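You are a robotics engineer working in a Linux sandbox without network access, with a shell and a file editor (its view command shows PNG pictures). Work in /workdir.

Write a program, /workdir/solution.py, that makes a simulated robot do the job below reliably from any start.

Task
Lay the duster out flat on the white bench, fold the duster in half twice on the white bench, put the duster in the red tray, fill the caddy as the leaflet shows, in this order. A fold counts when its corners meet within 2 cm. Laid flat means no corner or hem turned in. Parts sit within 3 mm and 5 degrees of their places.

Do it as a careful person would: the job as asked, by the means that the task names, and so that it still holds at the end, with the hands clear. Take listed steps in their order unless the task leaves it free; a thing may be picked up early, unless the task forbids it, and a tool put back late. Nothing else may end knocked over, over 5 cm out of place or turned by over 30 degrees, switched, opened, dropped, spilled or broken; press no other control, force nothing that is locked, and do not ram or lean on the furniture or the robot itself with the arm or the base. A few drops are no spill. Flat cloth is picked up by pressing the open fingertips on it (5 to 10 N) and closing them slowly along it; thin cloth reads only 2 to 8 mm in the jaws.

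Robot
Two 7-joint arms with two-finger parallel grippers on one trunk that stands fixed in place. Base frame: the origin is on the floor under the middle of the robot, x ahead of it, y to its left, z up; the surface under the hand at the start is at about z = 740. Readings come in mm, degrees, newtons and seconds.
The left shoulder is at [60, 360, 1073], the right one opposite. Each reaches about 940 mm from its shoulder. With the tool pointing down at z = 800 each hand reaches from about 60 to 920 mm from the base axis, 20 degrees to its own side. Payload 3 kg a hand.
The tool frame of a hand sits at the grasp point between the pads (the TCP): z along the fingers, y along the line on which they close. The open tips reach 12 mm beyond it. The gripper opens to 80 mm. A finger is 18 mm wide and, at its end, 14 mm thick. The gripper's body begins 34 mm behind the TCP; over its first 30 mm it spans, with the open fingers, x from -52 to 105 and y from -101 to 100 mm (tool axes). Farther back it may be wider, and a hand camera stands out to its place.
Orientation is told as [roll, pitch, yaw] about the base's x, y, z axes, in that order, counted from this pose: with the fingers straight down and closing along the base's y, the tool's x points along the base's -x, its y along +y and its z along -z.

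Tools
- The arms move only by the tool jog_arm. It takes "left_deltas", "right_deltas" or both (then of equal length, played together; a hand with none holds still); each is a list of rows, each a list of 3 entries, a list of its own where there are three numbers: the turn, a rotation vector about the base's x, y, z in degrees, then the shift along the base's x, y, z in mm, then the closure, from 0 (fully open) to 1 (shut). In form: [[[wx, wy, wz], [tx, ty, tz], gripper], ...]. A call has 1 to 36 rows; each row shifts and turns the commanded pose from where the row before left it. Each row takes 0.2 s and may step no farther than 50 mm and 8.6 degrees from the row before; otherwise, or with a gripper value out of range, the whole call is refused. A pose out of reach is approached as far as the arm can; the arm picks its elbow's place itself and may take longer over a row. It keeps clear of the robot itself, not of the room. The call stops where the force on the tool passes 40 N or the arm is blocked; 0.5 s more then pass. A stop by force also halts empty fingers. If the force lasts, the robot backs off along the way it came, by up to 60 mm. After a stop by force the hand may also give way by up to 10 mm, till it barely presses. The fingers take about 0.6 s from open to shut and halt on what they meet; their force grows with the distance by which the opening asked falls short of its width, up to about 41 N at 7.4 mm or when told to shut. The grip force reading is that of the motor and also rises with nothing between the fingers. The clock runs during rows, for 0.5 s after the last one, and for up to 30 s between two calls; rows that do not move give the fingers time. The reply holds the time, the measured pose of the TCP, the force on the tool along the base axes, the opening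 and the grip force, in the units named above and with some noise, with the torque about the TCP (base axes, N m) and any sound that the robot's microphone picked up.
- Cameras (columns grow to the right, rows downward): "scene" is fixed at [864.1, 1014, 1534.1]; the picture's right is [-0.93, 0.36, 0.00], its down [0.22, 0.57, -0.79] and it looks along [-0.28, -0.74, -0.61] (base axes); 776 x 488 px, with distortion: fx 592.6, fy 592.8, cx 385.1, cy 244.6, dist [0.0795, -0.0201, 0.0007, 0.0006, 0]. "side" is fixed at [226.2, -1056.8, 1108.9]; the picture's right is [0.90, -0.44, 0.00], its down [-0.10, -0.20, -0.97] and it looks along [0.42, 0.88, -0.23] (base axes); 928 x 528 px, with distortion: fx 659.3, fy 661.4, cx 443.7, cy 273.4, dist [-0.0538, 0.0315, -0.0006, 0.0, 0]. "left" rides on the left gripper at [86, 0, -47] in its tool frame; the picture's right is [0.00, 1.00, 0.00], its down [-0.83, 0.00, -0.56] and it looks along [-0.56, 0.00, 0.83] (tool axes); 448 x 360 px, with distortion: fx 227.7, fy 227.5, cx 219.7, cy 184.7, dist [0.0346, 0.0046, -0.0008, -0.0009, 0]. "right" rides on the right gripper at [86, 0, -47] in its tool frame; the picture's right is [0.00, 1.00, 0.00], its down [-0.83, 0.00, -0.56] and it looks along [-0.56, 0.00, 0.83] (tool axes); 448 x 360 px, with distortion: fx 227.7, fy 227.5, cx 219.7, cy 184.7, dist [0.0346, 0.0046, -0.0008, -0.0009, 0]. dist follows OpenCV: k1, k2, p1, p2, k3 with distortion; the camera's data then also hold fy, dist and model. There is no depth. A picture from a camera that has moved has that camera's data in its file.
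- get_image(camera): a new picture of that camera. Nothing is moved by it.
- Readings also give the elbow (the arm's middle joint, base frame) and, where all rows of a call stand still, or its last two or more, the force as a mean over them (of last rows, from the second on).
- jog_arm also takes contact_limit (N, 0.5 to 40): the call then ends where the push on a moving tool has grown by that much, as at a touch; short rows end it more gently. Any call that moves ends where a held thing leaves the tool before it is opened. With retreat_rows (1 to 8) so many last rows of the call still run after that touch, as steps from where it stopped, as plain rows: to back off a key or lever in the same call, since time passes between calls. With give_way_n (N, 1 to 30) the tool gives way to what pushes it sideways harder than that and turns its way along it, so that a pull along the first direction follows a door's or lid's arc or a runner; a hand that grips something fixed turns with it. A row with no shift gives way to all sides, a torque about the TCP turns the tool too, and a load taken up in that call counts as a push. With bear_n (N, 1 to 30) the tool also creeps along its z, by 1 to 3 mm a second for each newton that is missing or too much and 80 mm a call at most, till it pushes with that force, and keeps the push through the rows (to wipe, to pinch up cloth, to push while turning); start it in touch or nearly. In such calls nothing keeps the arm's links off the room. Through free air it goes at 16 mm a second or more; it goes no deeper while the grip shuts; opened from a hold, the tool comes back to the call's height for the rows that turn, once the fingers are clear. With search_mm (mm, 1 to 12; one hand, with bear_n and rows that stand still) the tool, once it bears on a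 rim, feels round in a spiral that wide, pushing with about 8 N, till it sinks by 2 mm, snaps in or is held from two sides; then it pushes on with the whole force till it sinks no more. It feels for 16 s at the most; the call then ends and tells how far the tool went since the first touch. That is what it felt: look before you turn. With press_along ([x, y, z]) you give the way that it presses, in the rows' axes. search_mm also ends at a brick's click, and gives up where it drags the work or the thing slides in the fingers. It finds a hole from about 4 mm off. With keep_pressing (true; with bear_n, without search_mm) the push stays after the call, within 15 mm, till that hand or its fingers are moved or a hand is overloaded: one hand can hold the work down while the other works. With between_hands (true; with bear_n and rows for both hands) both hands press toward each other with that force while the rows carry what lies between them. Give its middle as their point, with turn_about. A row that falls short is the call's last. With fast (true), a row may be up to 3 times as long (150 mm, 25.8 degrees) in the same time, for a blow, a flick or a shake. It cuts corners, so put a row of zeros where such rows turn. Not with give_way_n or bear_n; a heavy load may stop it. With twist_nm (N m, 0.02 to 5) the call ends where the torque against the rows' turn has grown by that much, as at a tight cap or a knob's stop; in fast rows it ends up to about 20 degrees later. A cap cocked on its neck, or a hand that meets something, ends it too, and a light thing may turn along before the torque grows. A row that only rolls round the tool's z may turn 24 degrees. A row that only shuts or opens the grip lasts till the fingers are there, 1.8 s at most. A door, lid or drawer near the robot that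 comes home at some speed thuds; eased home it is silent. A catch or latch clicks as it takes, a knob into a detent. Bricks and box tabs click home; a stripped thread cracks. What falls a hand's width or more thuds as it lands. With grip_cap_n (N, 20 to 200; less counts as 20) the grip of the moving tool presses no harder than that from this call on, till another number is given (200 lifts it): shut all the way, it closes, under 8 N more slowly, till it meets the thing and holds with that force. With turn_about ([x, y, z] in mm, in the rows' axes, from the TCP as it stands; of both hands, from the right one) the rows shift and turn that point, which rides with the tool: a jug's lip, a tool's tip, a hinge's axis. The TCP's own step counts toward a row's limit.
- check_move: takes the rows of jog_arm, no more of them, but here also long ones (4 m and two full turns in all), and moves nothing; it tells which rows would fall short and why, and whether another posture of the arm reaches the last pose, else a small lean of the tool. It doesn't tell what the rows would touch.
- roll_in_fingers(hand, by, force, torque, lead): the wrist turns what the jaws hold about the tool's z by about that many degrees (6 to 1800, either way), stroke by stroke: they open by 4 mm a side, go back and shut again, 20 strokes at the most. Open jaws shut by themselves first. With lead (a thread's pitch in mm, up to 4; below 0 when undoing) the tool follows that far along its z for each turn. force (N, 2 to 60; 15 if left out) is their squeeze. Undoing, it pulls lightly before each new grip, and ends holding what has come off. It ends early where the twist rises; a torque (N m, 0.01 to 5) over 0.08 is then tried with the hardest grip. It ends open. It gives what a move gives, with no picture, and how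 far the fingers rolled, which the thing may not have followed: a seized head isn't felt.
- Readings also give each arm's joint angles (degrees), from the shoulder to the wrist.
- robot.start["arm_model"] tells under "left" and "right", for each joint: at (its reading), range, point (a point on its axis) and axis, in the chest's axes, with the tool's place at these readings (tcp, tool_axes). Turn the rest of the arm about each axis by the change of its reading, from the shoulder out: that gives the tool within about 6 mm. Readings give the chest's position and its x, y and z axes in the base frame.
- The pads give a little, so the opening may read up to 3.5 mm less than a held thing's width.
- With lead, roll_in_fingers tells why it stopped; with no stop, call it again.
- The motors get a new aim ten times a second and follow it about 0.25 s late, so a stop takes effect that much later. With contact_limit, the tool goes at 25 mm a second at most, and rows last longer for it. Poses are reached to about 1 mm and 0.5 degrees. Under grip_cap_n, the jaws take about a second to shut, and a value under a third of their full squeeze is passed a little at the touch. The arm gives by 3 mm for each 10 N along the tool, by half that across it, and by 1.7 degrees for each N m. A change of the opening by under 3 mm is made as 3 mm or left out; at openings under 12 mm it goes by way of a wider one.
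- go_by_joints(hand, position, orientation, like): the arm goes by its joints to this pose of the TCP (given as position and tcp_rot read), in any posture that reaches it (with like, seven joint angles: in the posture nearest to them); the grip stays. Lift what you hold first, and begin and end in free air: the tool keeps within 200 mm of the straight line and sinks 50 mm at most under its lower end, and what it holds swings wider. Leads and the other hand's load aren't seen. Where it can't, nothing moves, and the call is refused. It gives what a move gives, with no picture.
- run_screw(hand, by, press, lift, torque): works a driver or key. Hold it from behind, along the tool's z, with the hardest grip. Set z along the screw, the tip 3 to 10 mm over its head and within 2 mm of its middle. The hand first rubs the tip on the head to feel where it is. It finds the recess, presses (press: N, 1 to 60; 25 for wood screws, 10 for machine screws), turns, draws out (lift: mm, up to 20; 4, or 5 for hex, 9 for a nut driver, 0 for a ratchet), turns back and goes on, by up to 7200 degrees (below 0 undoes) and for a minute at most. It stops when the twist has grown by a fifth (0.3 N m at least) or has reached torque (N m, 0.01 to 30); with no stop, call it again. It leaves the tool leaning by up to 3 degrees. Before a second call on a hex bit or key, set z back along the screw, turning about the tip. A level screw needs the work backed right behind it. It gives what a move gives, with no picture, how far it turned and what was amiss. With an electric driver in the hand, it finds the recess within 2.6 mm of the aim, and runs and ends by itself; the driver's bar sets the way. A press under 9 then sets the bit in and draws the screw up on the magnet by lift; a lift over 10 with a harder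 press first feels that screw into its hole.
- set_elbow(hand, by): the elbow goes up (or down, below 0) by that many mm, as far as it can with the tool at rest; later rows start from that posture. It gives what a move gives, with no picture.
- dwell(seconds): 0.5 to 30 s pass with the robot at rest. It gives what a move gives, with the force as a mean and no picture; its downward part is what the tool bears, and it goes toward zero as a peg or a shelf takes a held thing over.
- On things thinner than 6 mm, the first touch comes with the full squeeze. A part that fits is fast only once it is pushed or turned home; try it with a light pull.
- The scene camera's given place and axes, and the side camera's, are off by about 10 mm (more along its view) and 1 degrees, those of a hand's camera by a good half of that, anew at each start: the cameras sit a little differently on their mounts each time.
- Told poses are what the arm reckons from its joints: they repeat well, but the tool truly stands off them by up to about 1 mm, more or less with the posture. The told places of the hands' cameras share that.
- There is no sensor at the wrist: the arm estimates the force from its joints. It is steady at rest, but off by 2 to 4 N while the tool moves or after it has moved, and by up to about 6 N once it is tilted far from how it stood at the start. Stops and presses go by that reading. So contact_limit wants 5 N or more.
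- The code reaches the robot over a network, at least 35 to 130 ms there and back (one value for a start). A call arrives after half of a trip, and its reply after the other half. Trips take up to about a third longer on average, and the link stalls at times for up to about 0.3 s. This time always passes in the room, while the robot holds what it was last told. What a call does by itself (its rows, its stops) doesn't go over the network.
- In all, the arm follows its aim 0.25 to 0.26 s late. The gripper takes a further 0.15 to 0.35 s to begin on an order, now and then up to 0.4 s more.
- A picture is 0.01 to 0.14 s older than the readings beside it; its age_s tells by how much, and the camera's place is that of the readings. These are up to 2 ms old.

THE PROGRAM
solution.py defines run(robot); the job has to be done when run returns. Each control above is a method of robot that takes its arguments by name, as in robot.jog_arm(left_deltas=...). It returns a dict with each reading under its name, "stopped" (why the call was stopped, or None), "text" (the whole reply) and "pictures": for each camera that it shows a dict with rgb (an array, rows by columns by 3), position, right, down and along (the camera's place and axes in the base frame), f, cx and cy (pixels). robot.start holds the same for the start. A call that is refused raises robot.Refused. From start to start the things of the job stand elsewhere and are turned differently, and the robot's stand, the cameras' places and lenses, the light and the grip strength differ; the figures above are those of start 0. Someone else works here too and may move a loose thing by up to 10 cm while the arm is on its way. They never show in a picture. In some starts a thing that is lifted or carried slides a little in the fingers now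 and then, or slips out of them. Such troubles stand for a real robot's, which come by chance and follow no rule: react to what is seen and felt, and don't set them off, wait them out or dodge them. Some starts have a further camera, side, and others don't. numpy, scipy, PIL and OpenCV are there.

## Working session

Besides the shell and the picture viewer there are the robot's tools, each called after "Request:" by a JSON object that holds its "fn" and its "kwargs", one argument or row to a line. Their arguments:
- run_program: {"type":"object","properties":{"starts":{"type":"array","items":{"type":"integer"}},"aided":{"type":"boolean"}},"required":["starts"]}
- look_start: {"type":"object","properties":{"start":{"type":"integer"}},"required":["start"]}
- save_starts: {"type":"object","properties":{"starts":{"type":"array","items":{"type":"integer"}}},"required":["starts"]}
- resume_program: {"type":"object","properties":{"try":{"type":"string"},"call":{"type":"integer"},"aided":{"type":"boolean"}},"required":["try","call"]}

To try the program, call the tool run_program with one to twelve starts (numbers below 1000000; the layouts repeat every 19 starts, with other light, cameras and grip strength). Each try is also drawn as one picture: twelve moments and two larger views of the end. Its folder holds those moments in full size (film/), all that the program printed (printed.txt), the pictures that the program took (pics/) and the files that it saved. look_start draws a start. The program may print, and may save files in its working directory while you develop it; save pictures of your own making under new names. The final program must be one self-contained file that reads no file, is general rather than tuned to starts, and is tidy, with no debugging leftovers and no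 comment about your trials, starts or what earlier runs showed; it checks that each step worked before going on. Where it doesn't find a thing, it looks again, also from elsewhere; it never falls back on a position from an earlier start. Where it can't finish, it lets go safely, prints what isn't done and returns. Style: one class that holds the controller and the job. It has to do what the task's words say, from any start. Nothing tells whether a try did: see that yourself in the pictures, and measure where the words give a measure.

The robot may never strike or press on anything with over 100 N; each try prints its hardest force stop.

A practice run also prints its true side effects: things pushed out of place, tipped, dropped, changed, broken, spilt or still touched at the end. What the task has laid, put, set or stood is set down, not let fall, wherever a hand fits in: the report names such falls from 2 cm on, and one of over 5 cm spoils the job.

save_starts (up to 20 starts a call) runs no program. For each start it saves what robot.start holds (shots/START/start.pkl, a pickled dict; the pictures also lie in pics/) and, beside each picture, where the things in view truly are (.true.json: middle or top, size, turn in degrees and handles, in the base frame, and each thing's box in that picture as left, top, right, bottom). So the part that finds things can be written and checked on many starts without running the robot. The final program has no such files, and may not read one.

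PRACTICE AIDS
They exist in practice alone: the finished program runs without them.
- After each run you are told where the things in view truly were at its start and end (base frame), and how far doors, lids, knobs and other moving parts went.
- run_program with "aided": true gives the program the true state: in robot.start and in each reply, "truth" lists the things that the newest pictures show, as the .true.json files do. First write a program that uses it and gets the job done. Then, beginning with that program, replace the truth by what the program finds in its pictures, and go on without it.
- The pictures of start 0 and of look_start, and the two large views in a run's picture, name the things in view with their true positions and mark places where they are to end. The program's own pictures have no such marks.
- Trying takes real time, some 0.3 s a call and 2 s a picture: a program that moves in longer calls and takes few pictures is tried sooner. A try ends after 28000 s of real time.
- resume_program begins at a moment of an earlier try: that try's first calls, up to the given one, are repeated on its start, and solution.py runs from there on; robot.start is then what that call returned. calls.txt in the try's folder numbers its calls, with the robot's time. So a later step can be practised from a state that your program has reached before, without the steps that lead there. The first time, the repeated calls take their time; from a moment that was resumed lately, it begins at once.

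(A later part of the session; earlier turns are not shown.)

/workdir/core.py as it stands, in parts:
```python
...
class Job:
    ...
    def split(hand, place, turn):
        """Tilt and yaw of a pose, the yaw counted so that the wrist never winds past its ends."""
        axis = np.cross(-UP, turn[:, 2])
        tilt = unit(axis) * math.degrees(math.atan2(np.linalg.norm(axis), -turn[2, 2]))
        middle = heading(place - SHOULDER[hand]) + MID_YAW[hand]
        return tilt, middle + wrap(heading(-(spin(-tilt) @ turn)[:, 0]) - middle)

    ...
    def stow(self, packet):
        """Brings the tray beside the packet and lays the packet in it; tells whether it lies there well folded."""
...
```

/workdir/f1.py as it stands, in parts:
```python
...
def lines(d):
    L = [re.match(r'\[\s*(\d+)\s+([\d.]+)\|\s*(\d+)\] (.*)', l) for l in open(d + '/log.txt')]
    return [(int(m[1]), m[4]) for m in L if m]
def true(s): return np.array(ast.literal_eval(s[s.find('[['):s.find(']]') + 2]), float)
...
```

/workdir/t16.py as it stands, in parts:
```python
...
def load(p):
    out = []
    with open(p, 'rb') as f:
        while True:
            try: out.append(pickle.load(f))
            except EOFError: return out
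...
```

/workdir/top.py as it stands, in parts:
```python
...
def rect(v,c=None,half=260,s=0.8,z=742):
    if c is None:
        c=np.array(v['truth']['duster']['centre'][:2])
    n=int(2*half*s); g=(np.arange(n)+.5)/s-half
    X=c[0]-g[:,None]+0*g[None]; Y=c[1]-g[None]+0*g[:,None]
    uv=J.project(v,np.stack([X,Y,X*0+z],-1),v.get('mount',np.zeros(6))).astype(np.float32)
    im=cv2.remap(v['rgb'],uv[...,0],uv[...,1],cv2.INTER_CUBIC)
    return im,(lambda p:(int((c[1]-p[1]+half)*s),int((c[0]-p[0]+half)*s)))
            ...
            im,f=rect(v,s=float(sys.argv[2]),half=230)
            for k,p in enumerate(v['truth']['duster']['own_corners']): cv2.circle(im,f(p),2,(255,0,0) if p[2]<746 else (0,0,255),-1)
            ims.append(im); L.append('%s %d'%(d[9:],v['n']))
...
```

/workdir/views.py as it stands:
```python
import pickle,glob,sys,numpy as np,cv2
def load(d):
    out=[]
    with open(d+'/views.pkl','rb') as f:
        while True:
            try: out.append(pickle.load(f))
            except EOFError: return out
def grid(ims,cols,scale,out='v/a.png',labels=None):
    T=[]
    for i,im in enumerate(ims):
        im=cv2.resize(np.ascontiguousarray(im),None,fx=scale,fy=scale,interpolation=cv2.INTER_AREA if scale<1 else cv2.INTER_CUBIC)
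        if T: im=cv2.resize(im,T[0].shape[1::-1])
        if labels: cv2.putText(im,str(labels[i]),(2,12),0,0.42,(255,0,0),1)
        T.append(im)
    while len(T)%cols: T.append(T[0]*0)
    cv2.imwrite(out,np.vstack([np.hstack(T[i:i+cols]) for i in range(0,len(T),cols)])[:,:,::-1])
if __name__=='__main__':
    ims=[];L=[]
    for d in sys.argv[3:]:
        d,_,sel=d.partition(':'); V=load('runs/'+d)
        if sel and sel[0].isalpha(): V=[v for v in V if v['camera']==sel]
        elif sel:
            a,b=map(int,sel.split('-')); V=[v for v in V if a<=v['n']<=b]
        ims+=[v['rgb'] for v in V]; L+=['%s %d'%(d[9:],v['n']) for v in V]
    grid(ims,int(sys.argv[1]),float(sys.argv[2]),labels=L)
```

```bash
cd /workdir; python3 f1.py '025_*' | cut -c1-190; grep -h TAUT runs/025_*/log.txt | cut -c1-150
```

```text
02569 127 1 13 4 lean 10 | tilt 15.0 | 1.9/2.6 bottom moved [[-5, 1], [-7, 1]]
      over,in,up [[-3, -1, 17], [9, 12, 13]] max2d 15  ds 1 round 0 [ 2. -5.  0.  1.] [10.2  7.   5.   3. ] creases 2
      over,in,up [[4, -3, 6], [16, 15, 3]] max2d 22  ds 1 round 1 [ 3. -2.  4.  1.] [ 3.8 10.8  5.   3.8] creases 0
      over,in,up [[4, -4, 6], [17, 13, 1]] max2d 22  ds 1 round 9 [ 3. -2.  4.  1.] [ 3.7 10.5  4.7  3.5] creases 0
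02570 109 1 13 4 lean 10 | tilt 15.0 | 1.8/1.8 bottom moved [[-5, -1], [3, 0]]
      over,in,up [[-2, 2, 3], [0, 3, 1]] max2d 3  folds 1 round 0 [-1. -3.  4. -1.] [4.4 4.3 3.2 3.9] creases 0
      over,in,up [[5, 4, 6], [-1, -1, 1]] max2d 6  folds 1 round 1 [-1. -3.  5.  0.] [2.2 1.9 2.5 3.9] creases 0
02570 414 1 13 7 lean 10 | tilt 15.0 | 2.5/2.5 bottom moved [[1, 0], [1, 0]]
      over,in,up [[1, 2, 12], [-2, 8, 7]] max2d 8  folds 1 round 0 [-2. -2.  3. -4.] [4.1 3.8 2.8 4.1] creases 0
      over,in,up [[5, 2, 2], [0, 4, 2]] max2d 5  folds 1 round 1 [-3. -2.  4. -2.] [3.5 1.7 2.8 3.7] creases 0
02571  99 1 13 4 lean 10 | tilt 15.0 | 2.1/1.8 bottom moved [[6, -3], [-8, -1]]
      over,in,up [[-4, 8, 10], [4, -5, 5]] max2d 9  folds 1 round 0 [ 2. -2.  2. -1.] [4.  3.4 3.2 2.5] creases 0
      over,in,up [[1, 6, 6], [3, -4, 6]] max2d 6  folds 1 round 1 [ 4. -3.  2. -1.] [2.6 3.2 3.1 2. ] creases 0
02571 299 1 13 4 lean 10 | tilt 0.0  | 1.8/1.8 bottom moved [[7, -1], [-7, -2]]
      over,in,up [[-4, -2, 1], [2, 6, 6]] max2d 6  folds 1 round 0 [ 4. -1.  4. -1.] [7.2 2.5 2.3 2. ] creases 0
      over,in,up [[-3, -3, 1], [3, 6, 4]] max2d 7  folds 1 round 1 [ 6. -1.  3. -1.] [5.2 2.1 2.8 1.8] creases 0
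02572 220 1 13 13 lean 10 | tilt 15.0 | 1.7/2.0 bottom moved [[-1, -1], [0, -1]]
      over,in,up [[-19, 10, 6], [8, 11, 0]] max2d 22  folds 1 round 0 [-4. -8. -2.  2.] [1.7 4.9 5.4 3.6] creases 28
      over,in,up [[-17, 3, 0], [16, 11, 0]] max2d 20  folds 1 round 1 [-1. -5.  3.  0.] [2.8 7.  4.3 3.7] creases 0
      over,in,up [[-15, 2, 0], [17, 9, 0]] max2d 19  folds 1 round 9 [ 1. -3.  3.  1.] [2.6 7.1 5.1 3.6] creases 0
02573 223 1 13 4 lean 10 | tilt 15.0 | 1.8/1.8 bottom moved [[2, -2], [-9, -3]]
      over,in,up [[-15, -8, 7], [-1, 8, -1]] max2d 17  folds 1 round 0 [ 5. -1. -2. -0.] [8.4 3.7 2.4 4.1] creases 0
      over,in,up [[-14, -8, 5], [-2, 8, 1]] max2d 16  folds 1 round 1 [ 5. -1.  2. -0.] [8.  2.6 3.5 4.5] creases 0
      over,in,up [[-15, -10, 6], [-1, 8, 1]] max2d 18  folds 1 round 9 [-4. -1.  4.  2.] [7.6 1.9 2.8 4.9] creases 0
02574 200 1 13 4 lean 10 | tilt 15.0 | 1.9/1.9 bottom moved [[-15, 7], [-1, 7]]
      over,in,up [[-2, 8, 2], [14, 2, 9]] max2d 14  ds 1 round 0 [ -2.   6.   5. -10.] [6.9 2.9 5.7 4.5] creases 0
      over,in,up [[-3, 19, 2], [19, 3, 0]] max2d 19  folds 1 round 1 [-2.  3.  5. -2.] [9.1 2.6 5.5 4.3] creases 0
      over,in,up [[-3, 19, 2], [20, 2, 0]] max2d 20  ds 1 round 9 [-0.  2.  1. -0.] [11.   4.1  4.3  4.6] creases 0
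02574 451 -1 13 4 lean 10 | tilt 15.0 | 1.9/1.9 bottom moved [[-11, 10], [-8, 2]]
      over,in,up [[13, 16, 0], [-9, -6, 3]] max2d 20  folds 1 round 0 [ 8. -1.  0. -2.] [4.1 3.6 3.5 7.7] creases 0
02575 210 -1 35 4 lean 20 | tilt 0 {' | 2.4/1.8 bottom moved [[-4, 2], [-2, -1]]
      over,in,up [[-14, 33, 12], [-15, -18, -6]] max2d 36  ds 1 round 0 [-1. -1.  9. -4.] [ 2.5  4.9 13.8  3.9] creases 0
      over,in,up [[-4, 26, 19], [-15, -17, -6]] max2d 27  s 1 round 1 [ 0. -0. 12. -3.] [ 3.   4.  13.3  3.7] creases 29
      over,in,up [[-3, 26, 19], [-16, -18, -4]] max2d 26  ds 1 round 9 [-1. -0. 11. -3.] [ 2.5  3.8 14.   4.2] creases 0
02575 422 -1 13 4 lean 10 | tilt 0.0  | 1.8/2.1 bottom moved [[3, 0], [2, -11]]
      over,in,up [[-7, -7, -3], [-12, 18, 6]] max2d 22  folds 1 round 0 [ 3. -3. -1.  0.] [3.5 3.9 2.8 3.9] creases 0
      over,in,up [[-7, -8, -3], [-3, 9, 9]] max2d 11  folds 1 round 1 [ 2. -4.  1.  0.] [3.7 3.2 2.8 3.4] creases 0
02576 117 1 13 4 lean 10 | tilt 15.0 | 2.1/2.1 bottom moved [[-7, -1], [-8, -2]]
      over,in,up [[-5, 1, 4], [-6, 3, 2]] max2d 7  folds 1 round 0 [-1. -0. -0. -1.] [4.9 3.7 3.7 2.3] creases 0
      over,in,up [[-6, 0, 2], [-6, 4, 2]] max2d 7  folds 1 round 1 [-1. -1.  1. -1.] [2.7 2.5 4.2 2.3] creases 0
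02577 148 1 13 4 lean 10 | tilt 0.0  | 2.0/2.0 bottom moved [[-4, -4], [-3, -3]]
      over,in,up [[-8, -12, 8], [17, 22, 0]] max2d 28  ds 1 round 0 [11. -1.  4. -1.] [ 2.7 12.6  4.1  2.8] creases 0
      over,in,up [[-7, -13, 6], [18, 21, 0]] max2d 28  ds 1 round 1 [13. -1.  4. -1.] [ 3.8 12.6  4.9  3.7] creases 0
      over,in,up [[-6, -13, 7], [20, 19, 0]] max2d 28  ds 1 round 9 [12. -1.  4. -1.] [ 3.5 11.7  4.9  2.9] creases 0
02577 277 1 13 7 lean 0 | tilt 0.0  | 2.0/1.5 bottom moved [[3, -1], [-9, -3]]
      over,in,up [[-21, -16, 1], [-3, 9, -2]] max2d 26  ound 0 [  0.   2.  -8. -14.] [11.5  3.4  3.   5.7] creases 552
      over,in,up [[-12, -16, 5], [-4, 11, -1]] max2d 20   1 round 1 [ 3.  1. -3. -7.] [10.6  1.7  2.6  4.3] creases 248
      over,in,up [[-5, -17, 6], [-3, 12, -1]] max2d 18  s 1 round 9 [ 0.  0. -1. -3.] [11.4  1.1  2.4  2.4] creases 70
02578 128 1 13 4 lean 10 | tilt 15.0 | 2.0/1.7 bottom moved [[-2, -1], [-9, -1]]
      over,in,up [[-2, -2, 16], [9, 7, 3]] max2d 11  folds 1 round 0 [ 1. -2.  1. -4.] [4.6 5.3 3.6 2.8] creases 0
      over,in,up [[2, -2, 3], [6, 7, 2]] max2d 10  folds 1 round 1 [ 3. -1.  2. -3.] [4.5 4.2 3.8 2.3] creases 0
02578 430 1 13 4 lean 10 | tilt 15.0 | 2.0/2.4 bottom moved [[-13, 0], [-18, 0]]
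      over,in,up [[8, 21, 10], [19, 0, 8]] max2d 23  folds 1 round 0 [-3. -0. -1. -5.] [9.7 2.5 4.6 4.3] creases 2
      over,in,up [[17, 14, 10], [21, 1, 0]] max2d 22  folds 1 round 1 [-1.  0.  2. -2.] [5.8 4.4 4.1 4.9] creases 0
      over,in,up [[17, 12, 10], [21, 3, 0]] max2d 21  folds 1 round 9 [ 0.  1.  1. -5.] [6.5 4.6 3.6 5.7] creases 0
02579 244 -1 13 4 lean 10 | tilt 0.0  | 2.0/2.0 bottom moved [[-8, 6], [-5, 2]]
      over,in,up [[-7, 17, 10], [5, 1, 2]] max2d 18  folds 1 round 0 [ 5. -3. -3. -4.] [4.3 3.6 2.1 4.5] creases 10
      over,in,up [[2, 7, 10], [6, 8, 0]] max2d 10  folds 1 round 1 [ 4. -3. -2. -1.] [2.7 2.9 3.3 3.1] creases 0
02579 465 -1 35 7 lean 10 | tilt 0.0  | 7.9/2.6 bottom moved [[2, 1], [0, 0]]
      over,in,up [[0, -7, 16], [0, 18, 4]] max2d 18  s 1 round 0 [  4.  -2. -11.  -6.] [4.8 5.3 3.  5.8] creases 16
02580 173 1 13 4 lean 10 | tilt 15.0 | 2.4/2.4 bottom moved [[-4, -1], [2, 3]]
      over,in,up [[11, 9, 10], [-17, 3, 18]] max2d 18  folds 1 round 0 [ 1. -1.  4.  4.] [3.9 7.  3.8 4.7] creases 70
      over,in,up [[11, 7, 9], [-5, -2, 17]] max2d 13  folds 1 round 1 [3. 0. 4. 3.] [2.4 3.3 3.1 5.8] creases 0
      over,in,up [[11, 6, 8], [-5, -2, 17]] max2d 13  folds 1 round 9 [3. 0. 3. 2.] [2.3 2.9 3.3 5. ] creases 0
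02580 323 1 13 4 lean 10 | tilt 15.0 | 1.8/1.8 bottom moved [[-6, -3], [-5, -3]]
      over,in,up [[-7, -3, 4], [2, 8, 0]] max2d 8  folds 1 round 0 [ 3. -3.  4.  0.] [6.1 2.9 2.8 2.5] creases 0
      over,in,up [[-6, -5, 3], [3, 6, 0]] max2d 8  folds 1 round 1 [ 5. -1.  4. -1.] [3.3 2.4 3.1 2.8] creases 0
[135 251.2| 942] TAUT 8.4 [[1.3, -0.8, 1.5], [-0.4, 2.9, 0.0]] [[1.3, -2.8, 0.9], [0.1, 3.5, -0.8]]
[422 785.1|3054] TAUT 10.7 [[-0.2, -0.8, 1.9], [0.7, 0.7, -1.3]] [[-0.1, -2.6, 1.8], [-0.5, 3.6, -1.2]]
[108 217.3| 705] TAUT 16.6 [[-1.3, 0.6, -1.2], [0.7, 0.3, -1.8]] [[-1.8, -2.5, -0.7], [0.5, 3.5, -1.1]]
[460 904.1|3398] TAUT 11.6 [[-0.2, -0.5, 0.9], [-1.6, -0.9, 1.3]] [[0.4, -2.7, 0.6], [-2.7, 2.6, -1.6]]
[218 392.9|1761] TAUT 16.9 [[-0.5, -0.5, -3.1], [-2.0, 2.7, 0.3]] [[-0.2, -2.2, -2.5], [-1.4, 4.8, 0.3]]
[430 759.9|3209] TAUT 9.2 [[-0.8, -0.5, -1.9], [-1.1, 1.3, 2.1]] [[0.7, -3.6, -0.7], [-1.0, 2.8, 2.5]]
[430 805.7|3490] TAUT 12.3 [[3.1, 0.3, -1.1], [1.3, 2.7, 1.0]] [[0.4, -2.6, -1.2], [3.3, 4.3, 1.4]]
[156 288.7|1166] TAUT 7.1 [[-0.2, 0.6, -0.5], [2.2, -0.1, -0.9]] [[-0.7, -0.9, -0.6], [0.2, 0.7, 1.0]]
[137 266.1| 931] TAUT 18.9 [[0.5, 0.2, -2.3], [0.9, 2.0, -0.4]] [[0.6, -3.0, -0.3], [2.1, 5.3, -0.9]]
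[438 819.3|3235] TAUT 5.2 [[1.0, 1.0, -0.7], [0.4, 2.9, -1.7]] [[-0.2, -2.5, -1.3], [1.1, 3.7, 0.3]]
[251 480.6|1788] TAUT 9.1 [[-2.8, -0.3, -1.5], [1.5, 0.6, 0.5]] [[-2.1, -2.8, -0.1], [1.1, 2.2, -0.6]]
[474 898.8|3400] TAUT 9.8 [[-2.5, -0.9, 0.8], [1.4, 1.2, -1.0]] [[-0.2, -3.6, 0.4], [1.9, 3.7, -1.0]]
[181 336.4|1213] TAUT 8.2 [[-0.7, 0.9, -0.9], [-1.9, -0.6, -0.8]] [[-0.4, -2.7, -0.3], [-1.7, 2.3, -0.7]]
```

```bash
cd /workdir; cat > f2.py <<'E'
import sys, glob, re, numpy as np
from f1 import lines, true, unit
for d in sorted(sum((glob.glob('runs/' + g) for g in sys.argv[1].split(',')), [])):
    L = lines(d); order = None
    for i, (n, s) in enumerate(L):
        if s.startswith('FOLDING 2'):
            A = true([t for _, t in L[:i] if t.startswith('TRUE')][-1]); way = int([t for _, t in L[:i] if t.startswith('fold1')][-1].split()[1])
            k = np.argsort(A[:, 0] * way); bot, top = k[:2], k[2:]
            bot = bot[np.argsort(-A[bot, 1])]; top = top[np.argsort(-A[top, 1])]; order = [bot[0], top[0], top[1], bot[1]]
        if s.startswith(('FOLDING 1', 'draw_in')):
            nx = [t for _, t in L[i+1:] if t.startswith(('pinched', 'fold2', 'TRUE', 'spread'))]
            if len(nx) < 2 or not nx[0].startswith('pinched'): continue
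            A = true([t for _, t in L[:i] if t.startswith('TRUE')][-1])[order]
            f = [t for _, t in L[:i] if t.startswith('fold2')][-1] + ' ' + s[10:19] if s[0] == 'F' else s
            out = '%s %3d way %d %s | w %s' % (d[5:8] + d[14:], n, way, f, '/'.join(re.findall(r': ([\d.]+)', nx[0])))
            out += '   before ' + str(((A[1:] - A[0]) if s[0] == 'd' else A[[1, 2]] - A[[0, 3]]).astype(int).tolist())
            for _, t in L[i+1:]:
                if t.startswith(('fold', 'spread', 'DO', 'draw', 'STOWED')) : break
                if t.startswith('TRUE'):
                    B = true(t)[order]; e = B[1:] - B[0]; D = np.linalg.norm(B[:, None] - B, axis=2)
                    out += '\n      L2,L3,L4 - L1 %s 2d %.0f 3d %.0f' % (e.round().astype(int).tolist(), np.linalg.norm(B[:, None, :2] - B[:, :2], axis=2).max(), D.max())
                if t.startswith('sheet'): out += '  ' + t[t.find('round') + 8:]
            print(out)
E
python3 f2.py '025_*' | cut -c1-190
```

```text
02569 173 way 1 fold2 12 dip 2.0 tilt 0.0  | w 7.0   before [[-4, 4, 6], [-17, 13, 1]]
      L2,L3,L4 - L1 [[-6, 3, 2], [-2, 12, 7], [9, 13, 7]] 2d 18 3d 19  [ 5. -3.  3. -2.] [3.8 2.6 2.5 1.3] creases 21
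      L2,L3,L4 - L1 [[-5, 3, 2], [-3, 11, 5], [9, 12, 5]] 2d 17 3d 17  [ 4. -3.  5. -2.] [2.3 3.6 2.6 2.1] creases 0
      L2,L3,L4 - L1 [[-5, 3, 2], [-3, 12, 6], [9, 12, 5]] 2d 17 3d 17  [ 2. -2.  5. -0.] [2.4 3.1 2.5 2. ] creases 0
02569 229 way 1 draw_in 16 (250, 880) | w 3.5   before [[-5, 3, 2], [-3, 12, 6], [9, 12, 5]]
      L2,L3,L4 - L1 [[0, 4, 5], [8, 9, 11], [38, -8, 6]] 2d 40 3d 40  [ 3. -4. -2. -4.] [5.5 6.6 6.  4. ] creases 909
      L2,L3,L4 - L1 [[0, 4, 5], [8, 9, 11], [38, -8, 6]] 2d 40 3d 40  [ 3. -4. -1. -4.] [5.3 7.3 7.6 2.7] creases 1281
02570 141 way 1 fold2 12 dip 2.0 tilt 15.0 | w 3.0   before [[-5, -4, 6], [1, -1, 1]]
      L2,L3,L4 - L1 [[-5, -5, 4], [-7, -337, 2], [3, -337, 1]] 2d 337 3d 337  [-5. -6.  1.  2.] [2.2 3.2 6.5 3.7] creases 26
02570 155 way 1 fold2 15 dip 2.0 tilt 15.0 | w 4.6   before [[-5, -5, 4], [-10, 0, 1]]
      L2,L3,L4 - L1 [[-5, -6, 5], [-1, 5, 4], [4, -15, 8]] 2d 21 3d 21  [ 3. -1. -2. 10.] [1.6 2.7 2.5 5. ] creases 825
      L2,L3,L4 - L1 [[-5, -6, 4], [-1, 5, 3], [2, -14, 8]] 2d 19 3d 20  [ 3. -0. -2. 10.] [2.4 3.3 2.2 5. ] creases 895
02570 198 way 1 draw_in 16 (190, 820) | w 4.6   before [[-5, -6, 4], [-1, 5, 3], [2, -14, 8]]
      L2,L3,L4 - L1 [[-6, -8, 6], [3, -4, 5], [-6, -36, 7]] 2d 36 3d 37  [16. -8. -3.  2.] [7.3 5.7 2.2 1.7] creases 1459
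      L2,L3,L4 - L1 [[-6, -8, 6], [3, -4, 5], [-6, -36, 7]] 2d 36 3d 37  [17. -8. -2.  3.] [7.3 5.6 1.8 1.9] creases 1474
02570 450 way 1 fold2 16 dip 0.0 tilt 15.0 | w 7.6   before [[-5, -2, 2], [0, 4, 2]]
      L2,L3,L4 - L1 [[-5, -2, 0], [-2, -5, 14], [-2, -20, 27]] 2d 20 3d 34  [-1. -2. -1. -1.] [2.8 2.4 2.6 1.7] creases 104
      L2,L3,L4 - L1 [[-5, -1, 0], [-3, -5, 13], [-6, -10, 15]] 2d 12 3d 19  [-1. -2. -1. -1.] [2.6 4.8 2.4 2.3] creases 0
02571 134 way 1 fold2 16 dip 0.0 tilt 15.0 | w 2.6   before [[-1, -6, 6], [-3, -4, 6]]
      L2,L3,L4 - L1 [[-1, -7, 6], [25, -338, 7], [27, -332, 0]] 2d 339 3d 339  [-4. -8. -7.  3.] [ 3.5  8.5 10.7  4.3] creases 477
02571 151 way 1 fold2 19 dip 0.0 tilt 15.0 | w 2.6   before [[-1, -7, 6], [-2, -6, 7]]
      L2,L3,L4 - L1 [[-1, -8, 6], [30, -339, 6], [28, -328, 0]] 2d 340 3d 340  [ -2.  -7. -19.   4.] [ 3.5  7.8 10.9  4.1] creases 349
02571 163 way 1 fold2 22 dip 0.0 tilt 15.0 | w 3.4   before [[-1, -8, 6], [2, -11, 6]]
      L2,L3,L4 - L1 [[-1, -9, 6], [33, -341, 0], [26, -329, 0]] 2d 343 3d 343  [-7. -4. -7.  2.] [3.4 9.1 8.3 3.5] creases 796
02571 176 way 1 fold2 25 dip 0.0 tilt 15.0 | w 3.6   before [[-1, -9, 6], [7, -12, 0]]
      L2,L3,L4 - L1 [[-1, -10, 6], [37, -330, 2], [27, -316, 0]] 2d 332 3d 332  [-16.  -4. -23.   2.] [ 3.8 10.5 10.4  2.6] creases 1697
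02571 329 way 1 fold2 16 dip 0.0 tilt 0.0  | w 7.0   before [[3, 3, 1], [-3, 6, 4]]
      L2,L3,L4 - L1 [[2, 5, 1], [1, 13, 4], [57, -41, 32]] 2d 78 3d 83  [-5.  5.  6.  3.] [1.6 1.6 1.6 1.8] creases 700
      L2,L3,L4 - L1 [[2, 4, 1], [1, 12, 3], [66, -45, 7]] 2d 86 3d 87  [-4.  6.  6.  3.] [1.7 1.3 1.9 1.5] creases 304
02572 272 way 1 fold2 12 dip 2.0 tilt 0.0  | w 7.6   before [[15, -2, 0], [-17, 9, 0]]
      L2,L3,L4 - L1 [[14, 3, -1], [4, 11, 14], [22, 9, 21]] 2d 24 3d 32  [ 10.   1. -11.   1.] [5.1 3.9 1.8 5.7] creases 530
      L2,L3,L4 - L1 [[14, 4, -1], [2, 13, 9], [17, 11, 10]] 2d 20 3d 23  [ 6.  2.  6. -1.] [1.2 4.2 2.1 5.4] creases 0
      L2,L3,L4 - L1 [[13, 5, -1], [1, 13, 9], [15, 12, 10]] 2d 19 3d 22  [ 5.  3.  6. -0.] [1.3 3.3 2.1 5.9] creases 0
02572 319 way 1 draw_in 16 (250, 850) | w 3.3   before [[13, 5, -1], [1, 13, 9], [15, 12, 10]]
      L2,L3,L4 - L1 [[12, -1, 0], [6, 0, 13], [20, -11, 11]] 2d 23 3d 25  [ 2. -5. -1. -2.] [1.5 3.5 2.8 2. ] creases 503
      L2,L3,L4 - L1 [[10, 0, 1], [-3, 0, 12], [12, -11, 11]] 2d 19 3d 20  [ 3. -8. -1.  5.] [2.  3.8 4.4 5. ] creases 719
02573 266 way 1 fold2 12 dip 0.0 tilt 0.0  | w 5.1   before [[15, 9, 6], [1, 8, 1]]
      L2,L3,L4 - L1 [[15, 9, 2], [8, 16, 4], [9, 10, 10]] 2d 18 3d 18  [ 5.  4.  5. -3.] [5.3 2.4 1.7 2.2] creases 22
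      L2,L3,L4 - L1 [[15, 9, 1], [7, 16, 3], [8, 11, 7]] 2d 17 3d 18  [ 5.  5.  4. -4.] [4.3 3.  2.3 3.1] creases 20
02573 311 way 1 draw_in 8 (190, 820) | w 3.6   before [[15, 9, 1], [7, 16, 3], [8, 11, 7]]
      L2,L3,L4 - L1 [[12, 0, 4], [5, 0, 6], [-9, -22, 7]] 2d 30 3d 31  [ 6. -2. -2.  5.] [9.  2.6 2.  2.9] creases 313
      L2,L3,L4 - L1 [[12, 0, 3], [3, 2, 6], [-13, -18, 6]] 2d 31 3d 31  [ 5. -1. -0. 10.] [13.5  1.5  2.1  3. ] creases 442
02574 254 way 1 fold2 16 dip 2.0 tilt 15.0 | w 6.2   before [[2, -19, 2], [-20, 3, 0]]
      L2,L3,L4 - L1 [[3, -19, 2], [-13, 0, 18], [25, -26, 30]] 2d 46 3d 48  [ 2.  1.  2. -0.] [1.8 3.6 5.4 1.7] creases 103
      L2,L3,L4 - L1 [[1, -20, 1], [-15, 0, 7], [23, -24, 18]] 2d 45 3d 46  [ 3. -0.  3.  1.] [2.1 3.6 5.1 2.1] creases 17
02575 260 way -1 fold2 12 dip 0.0 tilt 15.0 | w 2.4   before [[-4, -26, 19], [-16, -17, -4]]
      L2,L3,L4 - L1 [[-4, -25, 19], [-16, -346, 2], [6, -325, 8]] 2d 346 3d 346  [ 0. -0.  4. -2.] [ 3.5  5.9 13.2  4.3] creases 3
02575 456 way -1 fold2 12 dip 0.0 tilt 15.0 | w 5.4   before [[-7, 8, -3], [-3, 9, 9]]
      L2,L3,L4 - L1 [[-9, 6, -3], [-3, 9, -2], [-5, 8, 7]] 2d 11 3d 12  [ 4.  1. -4.  3.] [1.6 2.1 2.6 3.5] creases 30
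02576 153 way 1 fold2 16 dip 2.0 tilt 0.0  | w 6.5   before [[6, 0, 2], [6, 4, 2]]
      L2,L3,L4 - L1 [[6, 1, 2], [9, 10, 6], [4, 3, 12]] 2d 13 3d 15  [ 4.  2. -3.  8.] [2.  2.7 3.2 6. ] creases 0
      L2,L3,L4 - L1 [[5, 0, 2], [9, 9, 5], [2, 5, 8]] 2d 13 3d 14  [ 3.  2. -3.  8.] [2.2 2.7 3.  4.1] creases 0
02576 197 way 1 draw_in 8 (250, 850) | w 8.3   before [[5, 0, 2], [9, 9, 5], [2, 5, 8]]
      L2,L3,L4 - L1 [[6, 1, 1], [10, 5, 6], [-7, -12, 5]] 2d 24 3d 24  [ 6. -1. -1. -1.] [9.8 2.  3.1 3.8] creases 952
      L2,L3,L4 - L1 [[5, 3, 2], [7, 9, 5], [-11, -9, 1]] 2d 25 3d 26  [ 9. -2.  1.  4.] [13.4  2.1  1.8  6.1] creases 164
02577 331 way 1 fold2 16 dip 0.0 tilt 0.0  | w 2.9   before [[4, 17, 6], [2, 12, -1]]
      L2,L3,L4 - L1 [[6, 15, 8], [29, -312, 5], [31, -322, 0]] 2d 338 3d 338  [-8. -1.  4. -2.] [10.7  5.8  7.8  3. ] creases 188
02577 347 way 1 fold2 19 dip 0.0 tilt 0.0  | w 2.9   before [[6, 15, 8], [-2, 10, 5]]
      L2,L3,L4 - L1 [[5, 13, 9], [31, -314, 5], [31, -321, 0]] 2d 335 3d 335  [-8. -2.  4. -1.] [10.8  4.4  9.3  4.2] creases 37
02577 360 way 1 fold2 22 dip 0.0 tilt 0.0  | w 2.9   before [[5, 13, 9], [0, 7, 5]]
      L2,L3,L4 - L1 [[5, 12, 9], [32, -313, 5], [33, -321, 0]] 2d 334 3d 334  [-11.  -2.  -0.  -1.] [11.   5.3  9.   3.4] creases 180
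02577 373 way 1 fold2 25 dip 0.0 tilt 0.0  | w 2.9   before [[5, 12, 9], [-1, 8, 5]]
      L2,L3,L4 - L1 [[5, 13, 9], [34, -311, 5], [35, -319, 0]] 2d 333 3d 333  [-14.  -3.  -5.   1.] [11.5  6.7  9.4  3.9] creases 411
02578 162 way 1 fold2 16 dip 0.0 tilt 15.0 | w 6.8   before [[-2, 2, 3], [-7, 7, 2]]
      L2,L3,L4 - L1 [[-2, 1, 2], [1, 5, 10], [6, -2, 12]] 2d 9 3d 14  [ 5. -3. -2. -3.] [1.7 1.7 2.2 1.7] creases 0
      L2,L3,L4 - L1 [[-3, 1, 2], [0, 5, 6], [1, 2, 9]] 2d 5 3d 9  [ 5. -1. -2. -3.] [3.3 1.5 2.5 1.8] creases 0
02578 207 way 1 draw_in 8 (250, 850) | w 2.4   before [[-3, 1, 2], [0, 5, 6], [1, 2, 9]]
      L2,L3,L4 - L1 [[-1, -1, 3], [5, -9, 6], [-4, -23, 10]] 2d 23 3d 25  [  7. -14.  -4.   3.] [5.7 3.2 3.5 7.3] creases 428
      L2,L3,L4 - L1 [[-1, -1, 3], [5, -9, 6], [-4, -23, 10]] 2d 23 3d 25  [  7. -14.  -2.   3.] [6.2 2.9 2.4 7.8] creases 582
02578 224 way 1 draw_in 16 (250, 850) | w 3.7   before [[-1, -1, 3], [5, -9, 6], [-4, -23, 10]]
      L2,L3,L4 - L1 [[-7, -4, 1], [-6, -17, 4], [-20, -36, 7]] 2d 41 3d 42  [ 9. -8. -3.  3.] [11.9 12.1 11.3  2.4] creases 2097
      L2,L3,L4 - L1 [[-7, -4, 1], [-6, -17, 4], [-20, -36, 7]] 2d 41 3d 42  [10. -8. -3.  3.] [12.2 12.2 10.1  2.1] creases 2155
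02579 278 way -1 fold2 12 dip 0.0 tilt 0.0  | w 6.9   before [[2, -7, 10], [6, 8, 0]]
      L2,L3,L4 - L1 [[4, -5, 8], [6, 5, 15], [-72, -77, 16]] 2d 113 3d 113  [ 1.  1. -2.  4.] [2.5 2.9 2.8 3.6] creases 784
      L2,L3,L4 - L1 [[5, -4, 5], [8, 7, 10], [-74, -82, 17]] 2d 121 3d 121  [ 2. -0. -2.  3.] [2.4 3.1 2.8 3.2] creases 567
02580 219 way 1 fold2 12 dip 2.0 tilt 15.0 | w 3.8   before [[-11, -6, 8], [5, -2, 17]]
      L2,L3,L4 - L1 [[-11, -6, 9], [60, -51, 2], [4, -29, 4]] 2d 84 3d 84  [ 1. -5.  3.  5.] [8.1 3.9 3.8 1.6] creases 282
      L2,L3,L4 - L1 [[-12, -5, 3], [60, -51, 2], [-6, -19, 3]] 2d 85 3d 85  [ 0. -3.  3.  5.] [7.1 4.2 2.9 1.7] creases 104
02580 355 way 1 fold2 12 dip 0.0 tilt 0.0  | w 7.3   before [[6, 5, 3], [-3, 6, 0]]
      L2,L3,L4 - L1 [[5, 4, 1], [3, 19, 11], [4, 12, 19]] 2d 19 3d 23  [ 9.  5.  6. -4.] [2.1 2.  2.1 2.1] creases 0
      L2,L3,L4 - L1 [[5, 4, 1], [3, 19, 9], [3, 16, 13]] 2d 19 3d 21  [ 9.  5.  5. -4.] [2.  2.  1.6 1.8] creases 0
      L2,L3,L4 - L1 [[4, 4, 1], [2, 20, 8], [2, 16, 12]] 2d 20 3d 22  [ 6.  5.  6. -4.] [1.5 2.1 1.5 1.6] creases 0
02580 411 way 1 draw_in 16 (190, 820) | w 3.5   before [[4, 4, 1], [2, 20, 8], [2, 16, 12]]
      L2,L3,L4 - L1 [[4, 1, 1], [4, 3, 13], [-6, -18, 13]] 2d 23 3d 25  [ 5. -5. -6.  7.] [8.6 3.9 3.8 1.3] creases 1031
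      L2,L3,L4 - L1 [[3, 2, 1], [2, 4, 13], [-10, -16, 13]] 2d 23 3d 25  [ 5. -4. -6. 10.] [10.2  3.8  3.4  1.7] creases 825
```

```bash
cd /workdir; cat > pk.py <<'E'
# close top views of the duster at given views: python3 pk.py cols px_per_mm half run:n,n
import sys, numpy as np, cv2
from top import rect, load, grid
ims = []; L = []
for d in sys.argv[4:]:
    d, _, sel = d.partition(':'); V = [v for v in load('runs/' + d.replace('s', '_start')) if v['camera'] == 'right']
    for n in map(int, sel.split(',')):
        v = [v for v in V if v['n'] >= n][0] if n > 0 else [v for v in V if v['n'] <= -n][-1]
        im, f = rect(v, s=float(sys.argv[2]), half=int(sys.argv[3]), z=748)
        g = im.astype(np.float32); c = g[g.shape[0] // 2 - 20:g.shape[0] // 2 + 20, g.shape[1] // 2 - 20:g.shape[1] // 2 + 20].mean((0, 1)).max()
        im = np.clip((g / c - 0.45) * 360, 0, 255).astype(np.uint8)
        for k, p in enumerate(v['truth']['duster']['own_corners']): cv2.circle(im, f(p), 2, (255, 0, 0) if p[2] < 748 else (0, 0, 255), -1)
        ims.append(im); L.append('%s %d' % (d, v['n']))
grid(ims, int(sys.argv[1]), 1.0, labels=L)
E
python3 pk.py 6 1.0 125 025s69:-229,230 025s70:-198,199 025s72:-319,320 025s73:-311,312 025s76:-197,198 025s78:-207,208 025s71:330 025s74:255 025s79:279 025s80:220 025s70:451,156
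```

```text
(no output)
```

View /workdir/v/a.png

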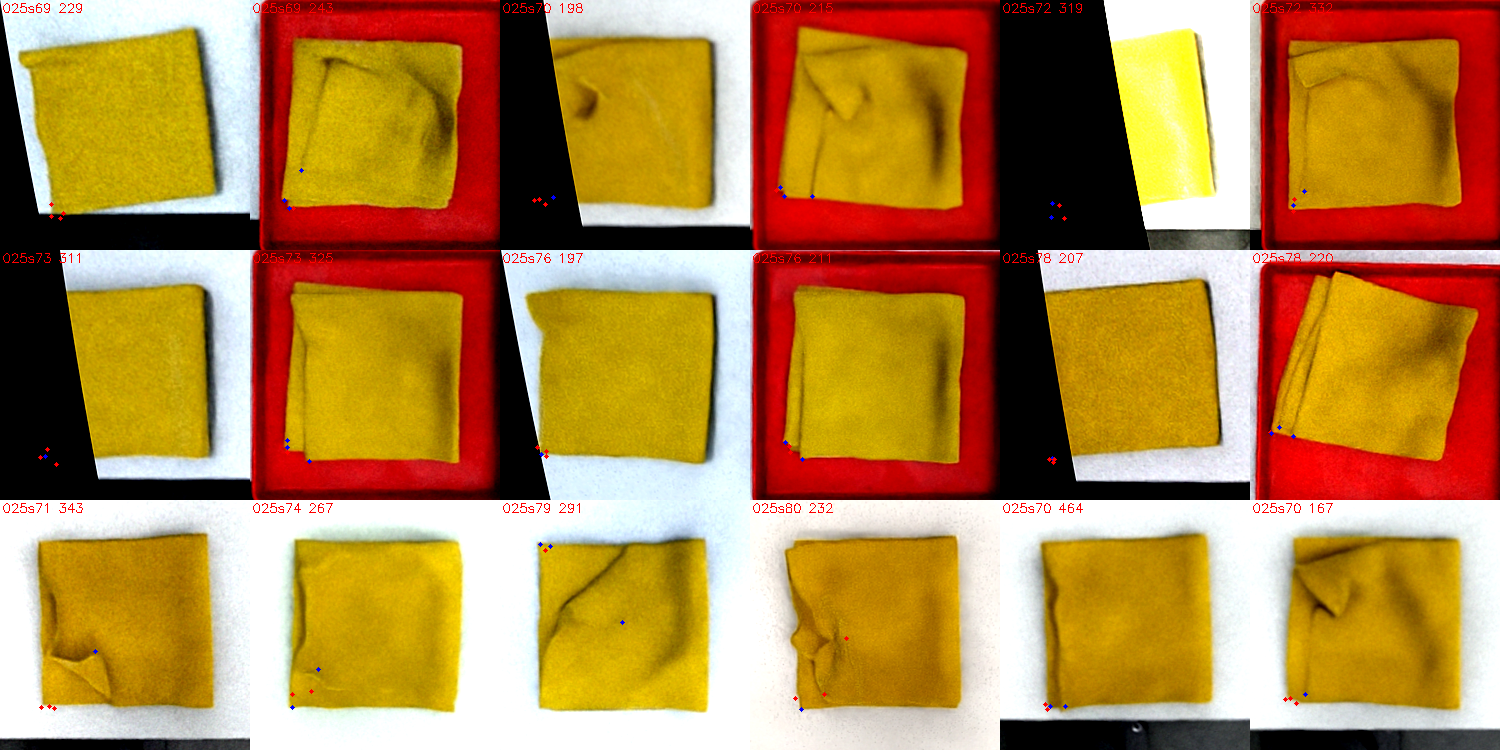

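```bash
cd /workdir; python3 - <<'E'
import glob, re, numpy as np
from f1 import lines, true
for d in sorted(glob.glob('runs/025_*')):
    L = lines(d)
    for i, (n, s) in enumerate(L):
        if s.startswith('nudge'):
            A = true([t for _, t in L[:i] if t.startswith(('TRUE', 'AFTER', 'NUDGED'))][-1]); B = [t for _, t in L[i:] if t.startswith('NUDGED')]
            if B: print(d[14:], s[6:], (true(B[0]) - A)[:, :2].astype(int).tolist())
print('pinches on packets')
for d in sorted(glob.glob('runs/02[35]_*')):
    L = lines(d); out = []
    for i, (n, s) in enumerate(L):
        if s.startswith('draw_out') and any(t.startswith(('PACKET', 'STOWED')) or t.startswith('VERDICT 2') for _, t in L[max(0, i - 8):i]):
            out += [t for _, t in L[i:] if t.startswith('pinched')][:1]
    print(d[5:], [re.findall(r': ([\d.]+)', o)[0] for o in out], end='; ')
print('\nfold-1 pinches')
for d in sorted(glob.glob('runs/025_*')):
    L = lines(d)
    for i, (n, s) in enumerate(L):
        if s.startswith('FOLDING 2'):
            seg = []
            for _, t in L[i + 1:]:
                if t.startswith(('press', 'STOP')): seg.append(t[:70])
                if t.startswith('pinched'): seg.append(t[8:]); break
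            A = true([t for _, t in L[:i] if t.startswith('TRUE')][-1]); f = [t for _, t in L[:i] if t.startswith('fold1')][-1]
            k = np.argsort(A[:, 0] * int(f.split()[1]))[2:]; k = k[np.argsort(-A[k, 1])]
            print(d[14:], n, f[6:14], A[k].astype(int).tolist(), re.sub("'(left|right)': ", '', ' '.join(seg[-2:])))
E
```

```text
69 [ 365. -372.  744.] [ 16. -15.] 6.0 [[-8, -17], [-8, -16], [17, -16], [18, -14]]
69 [362. -48. 746.] [ -6. -10.] 6.0 [[-5, -9], [-5, -9], [-5, -8], [-5, -9]]
72 [410. -42. 743.] [-17.   3.] 6.0 [[1, 0], [1, 1], [-16, 2], [-17, 3]]
72 [ 377. -363.  741.] [ 16. -11.] 6.0 [[16, -11], [17, -10], [-4, -10], [-5, -10]]
72 [374. -35. 752.] [ -2. -10.] 3.0 [[-4, -9], [-5, -8], [-3, -9], [-4, -8]]
73 [404. -47. 746.] [-14.  -8.] 3.0 [[1, -1], [0, -1], [-14, -8], [-15, -9]]
74 [ 349. -115.  743.] [-2. 19.] 3.0 [[-7, 17], [-1, 17], [0, 17], [-7, 17]]
74 [ 306. -429.  741.] [19. -4.] 6.0 [[15, -5], [-2, -4], [-3, -4], [16, -4]]
75 [ 733. -436.  745.] [15. 16.] 3.0 [[15, 13], [0, 1], [0, 0], [15, 15]]
75 [ 762. -114.  762.] [ 5. 26.] 3.0 [[4, 12], [2, 25], [1, 26], [5, 11]]
77 [399. -67. 747.] [ -7. -13.] 6.0 [[0, 0], [0, 0], [-7, -10], [-6, -10]]
77 [ 361. -396.  741.] [ 18. -22.] 6.0 [[20, -21], [18, -23], [-6, -13], [-6, -13]]
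77 [377. -70. 746.] [-11. -16.] 6.0 [[0, -1], [0, 0], [-16, -14], [-9, -16]]
77 [ 385. -400.  744.] [ -3. -11.] 3.0 [[-1, -10], [-2, -10], [0, 0], [0, 1]]
78 [344. -94. 751.] [18. 13.] 3.0 [[19, 13], [19, 15], [-7, 17], [-7, 15]]
80 [348. -71. 750.] [11.  7.] 3.0 [[-4, 7], [10, 6], [10, 7], [-4, 7]]
80 [360. -44. 752.] [ -0. -16.] 6.0 [[-2, -13], [-2, -12], [-2, -13], [-1, -13]]
pinches on packets
023_start57 ['1.8', '3.7']; 023_start58 ['3.0']; 023_start59 ['3.8', '3.8']; 023_start60 ['2.5']; 023_start61 ['3.1']; 023_start62 ['4.4']; 023_start63 ['3.9', '3.3']; 023_start64 ['4.3', '5.3']; 023_start65 ['4.2', '4.5']; 023_start66 []; 023_start67 ['7.8', '3.7']; 023_start68 ['1.9']; 025_start69 ['2.9']; 025_start70 ['3.0']; 025_start71 ['2.6']; 025_start72 ['2.6']; 025_start73 ['3.6']; 025_start74 ['3.1']; 025_start75 []; 025_start76 ['0.5']; 025_start77 []; 025_start78 ['4.1']; 025_start79 ['0.0']; 025_start80 ['2.4', '3.8']; 
fold-1 pinches
69 127 1 13 4 l [[712, -55, 741], [709, -385, 745]] press {(754.8, -0.9), (755.1, -0.7)} {1.9, 2.6} ()
69 384 1 13 4 l [[699, -53, 742], [701, -381, 744]] press {(755.2, -1.3), (755.0, -1.2)} {0.0, 2.2} ()
69 455 1 13 4 l [[723, -53, 751], [708, -376, 748]] press {(755.1, -1.2), (754.9, -0.9)} {0.0, 2.6} ()
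69 529 1 13 4 l [[717, -53, 747], [716, -375, 742]] press {(755.0, -2.7), (754.9, -1.3)}
70 109 1 13 4 l [[712, -58, 751], [695, -386, 761]] press {(754.7, -2.1), (755.3, 0.8)} {1.8, 1.8} ()
70 383 1 13 4 l [[696, -57, 744], [706, -384, 744]] STOP stopped in row 2 (left hand): the held thing left the tool; the c {0.0, 2.8} ()
70 414 1 13 7 l [[695, -59, 744], [706, -385, 748]] press {(754.4, -1.3), (755.3, -0.2)} {2.5, 2.5} ()
71 99 1 13 4 l [[707, -58, 762], [717, -382, 748]] press {(755.1, -1.0), (755.4, -0.8)} {2.1, 1.8} ()
71 299 1 13 4 l [[715, -47, 757], [720, -374, 750]] press {(755.0, -0.7), (755.1, -1.2)} {1.8, 1.8} ()
71 499 1 13 4 l [[718, -54, 746], [724, -375, 750]] press {(754.8, -0.9), (755.1, 0.0)} {1.8, 0.0} ()
72 137 1 13 4 l [[722, -58, 749], [718, -380, 750]] press {(755.3, -1.6), (755.4, -0.6)} {0.0, 1.7} ()
72 166 1 13 7 l [[722, -59, 749], [718, -381, 750]] press {(755.3, -0.7), (755.6, -0.7)} {0.0, 1.7} ()
72 198 1 13 10  [[720, -60, 749], [713, -383, 749]] press {(755.6, -2.1), (755.4, -2.0)} {0.0, 2.0} ()
72 220 1 13 13  [[721, -60, 749], [711, -379, 754]] press {(755.6, -1.9), (755.4, -0.5)} {1.7, 2.0} ()
73 223 1 13 4 l [[722, -58, 745], [714, -389, 750]] press {(754.6, -1.8), (755.3, -1.7)} {1.8, 1.8} ()
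74 200 1 13 4 l [[658, -129, 758], [652, -458, 742]] press {(755.2, -1.5), (754.8, -2.5)} {1.9, 1.9} ()
74 451 -1 13 4  [[328, -153, 761], [331, -475, 742]] STOP stopped in row 6 (right hand): the force on the tool passed its l {1.9, 1.9} ()
75 210 -1 35 4  [[435, -78, 741], [416, -411, 741]] STOP stopped in row 9 (right hand): the force on the tool passed its l {2.4, 1.8} ()
75 373 1 13 4 l [[749, -79, 744], [754, -405, 755]] press {(755.7, -2.3), (754.8, -0.1)} {2.4, 0.0} ()
75 422 -1 13 4  [[431, -77, 741], [437, -411, 741]] press {(755.0, 0.0), (755.0, 0.2)} {1.8, 2.1} ()
76 117 1 13 4 l [[692, -62, 751], [680, -388, 755]] press {(755.1, -1.3), (754.7, 0.6)} {2.1, 2.1} ()
76 422 1 13 4 l [[694, -72, 752], [695, -394, 741]] press {(754.8, -2.2), (755.0, 0.8)} {2.1, 2.3} ()
77 148 1 13 4 l [[718, -82, 750], [705, -411, 755]] press {(755.9, -2.0), (754.8, -1.7)} {2.0, 2.0} ()
77 239 -1 13 4  [[367, -78, 741], [380, -409, 741]] STOP stopped in row 6 (right hand): the force on the tool passed its l {1.8, 0.0} ()
77 277 1 13 7 l [[682, -52, 741], [701, -382, 756]] press {(755.0, -1.2), (754.8, 0.7)} {2.0, 1.5} ()
78 128 1 13 4 l [[674, -106, 741], [687, -429, 751]] press {(755.1, -0.3), (754.6, -1.3)} {2.0, 1.7} ()
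78 430 1 13 4 l [[685, -103, 741], [673, -430, 743]] press {(755.2, -0.8), (754.1, -1.3)} {2.0, 2.4} ()
79 244 -1 13 4  [[367, -158, 741], [378, -492, 744]] press {(754.3, -2.5), (754.7, -0.1)} {2.0, 2.0} ()
79 465 -1 35 7  [[382, -123, 747], [384, -447, 749]] STOP stopped in row 9 (right hand): the force on the tool passed its l {7.9, 2.6} ()
80 112 -1 13 4  [[357, -49, 742], [382, -385, 742]] STOP stopped in row 2 (left hand): the held thing left the tool; the c {0.0, 1.4} ()
80 173 1 13 4 l [[688, -58, 741], [700, -380, 741]] press {(754.9, -2.1), (755.1, -2.0)} {2.4, 2.4} ()
80 323 1 13 4 l [[688, -58, 756], [689, -381, 755]] press {(754.6, -1.1), (755.1, -1.0)} {1.8, 1.8} ()
```

```bash
cd /workdir
ls shots/*/pics/*side.png | head -20; python3 - <<'E'
import cv2, numpy as np, glob
fs = sorted(glob.glob('shots/*/pics/*side.png'))[:4]
ims = [cv2.resize(cv2.imread(f), (776, 441)) for f in fs] + [cv2.resize(cv2.imread('shots/%d/pics/000_scene.png' % k), (776, 441)) for k in (1, 9)]
cv2.imwrite('v/a.png', np.vstack([np.hstack(ims[i:i+2]) for i in (0, 2, 4)]))
import json
for k in range(19):
    names = {}
    for f in glob.glob('shots/%d/pics/*.true.json' % k):
        T = json.load(open(f)); T = T if isinstance(T, list) else T.get('things', T)
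        for t in T: names[t['name']] = t.get('centre', t.get('top'))
    print(k, {n: np.round(p).tolist() for n, p in names.items() if p is not None and (p[1] < -450 or n.startswith('white'))})
E
```

```text
shots/0/pics/000_side.png
shots/1/pics/000_side.png
shots/10/pics/000_side.png
shots/11/pics/000_side.png
shots/12/pics/000_side.png
shots/13/pics/000_side.png
shots/14/pics/000_side.png
shots/15/pics/000_side.png
shots/16/pics/000_side.png
shots/17/pics/000_side.png
shots/18/pics/000_side.png
shots/2/pics/000_side.png
shots/3/pics/000_side.png
shots/4/pics/000_side.png
shots/5/pics/000_side.png
shots/6/pics/000_side.png
shots/7/pics/000_side.png
shots/8/pics/000_side.png
shots/9/pics/000_side.png
0 {'white bench': [648.0, 50.0, 740.0]}
1 {'white bench': [698.0, -50.0, 740.0]}
2 {'white bench': [648.0, -50.0, 740.0]}
3 {'white bench': [698.0, -50.0, 740.0]}
4 {'white bench': [648.0, 50.0, 740.0]}
5 {'white bench': [748.0, -50.0, 740.0]}
6 {'white bench': [698.0, 0.0, 740.0]}
7 {'white bench': [648.0, -50.0, 740.0]}
8 {'white bench': [748.0, 50.0, 740.0]}
9 {'white bench': [598.0, -50.0, 740.0]}
10 {'white bench': [748.0, -50.0, 740.0]}
11 {'white bench': [698.0, 0.0, 740.0]}
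12 {'white bench': [698.0, 50.0, 740.0]}
13 {'white bench': [698.0, 0.0, 740.0]}
14 {'white bench': [698.0, 50.0, 740.0]}
15 {'white bench': [698.0, -50.0, 740.0]}
16 {'white bench': [698.0, 0.0, 740.0]}
17 {'white bench': [598.0, -50.0, 740.0]}
18 {'white bench': [748.0, -50.0, 740.0]}
```

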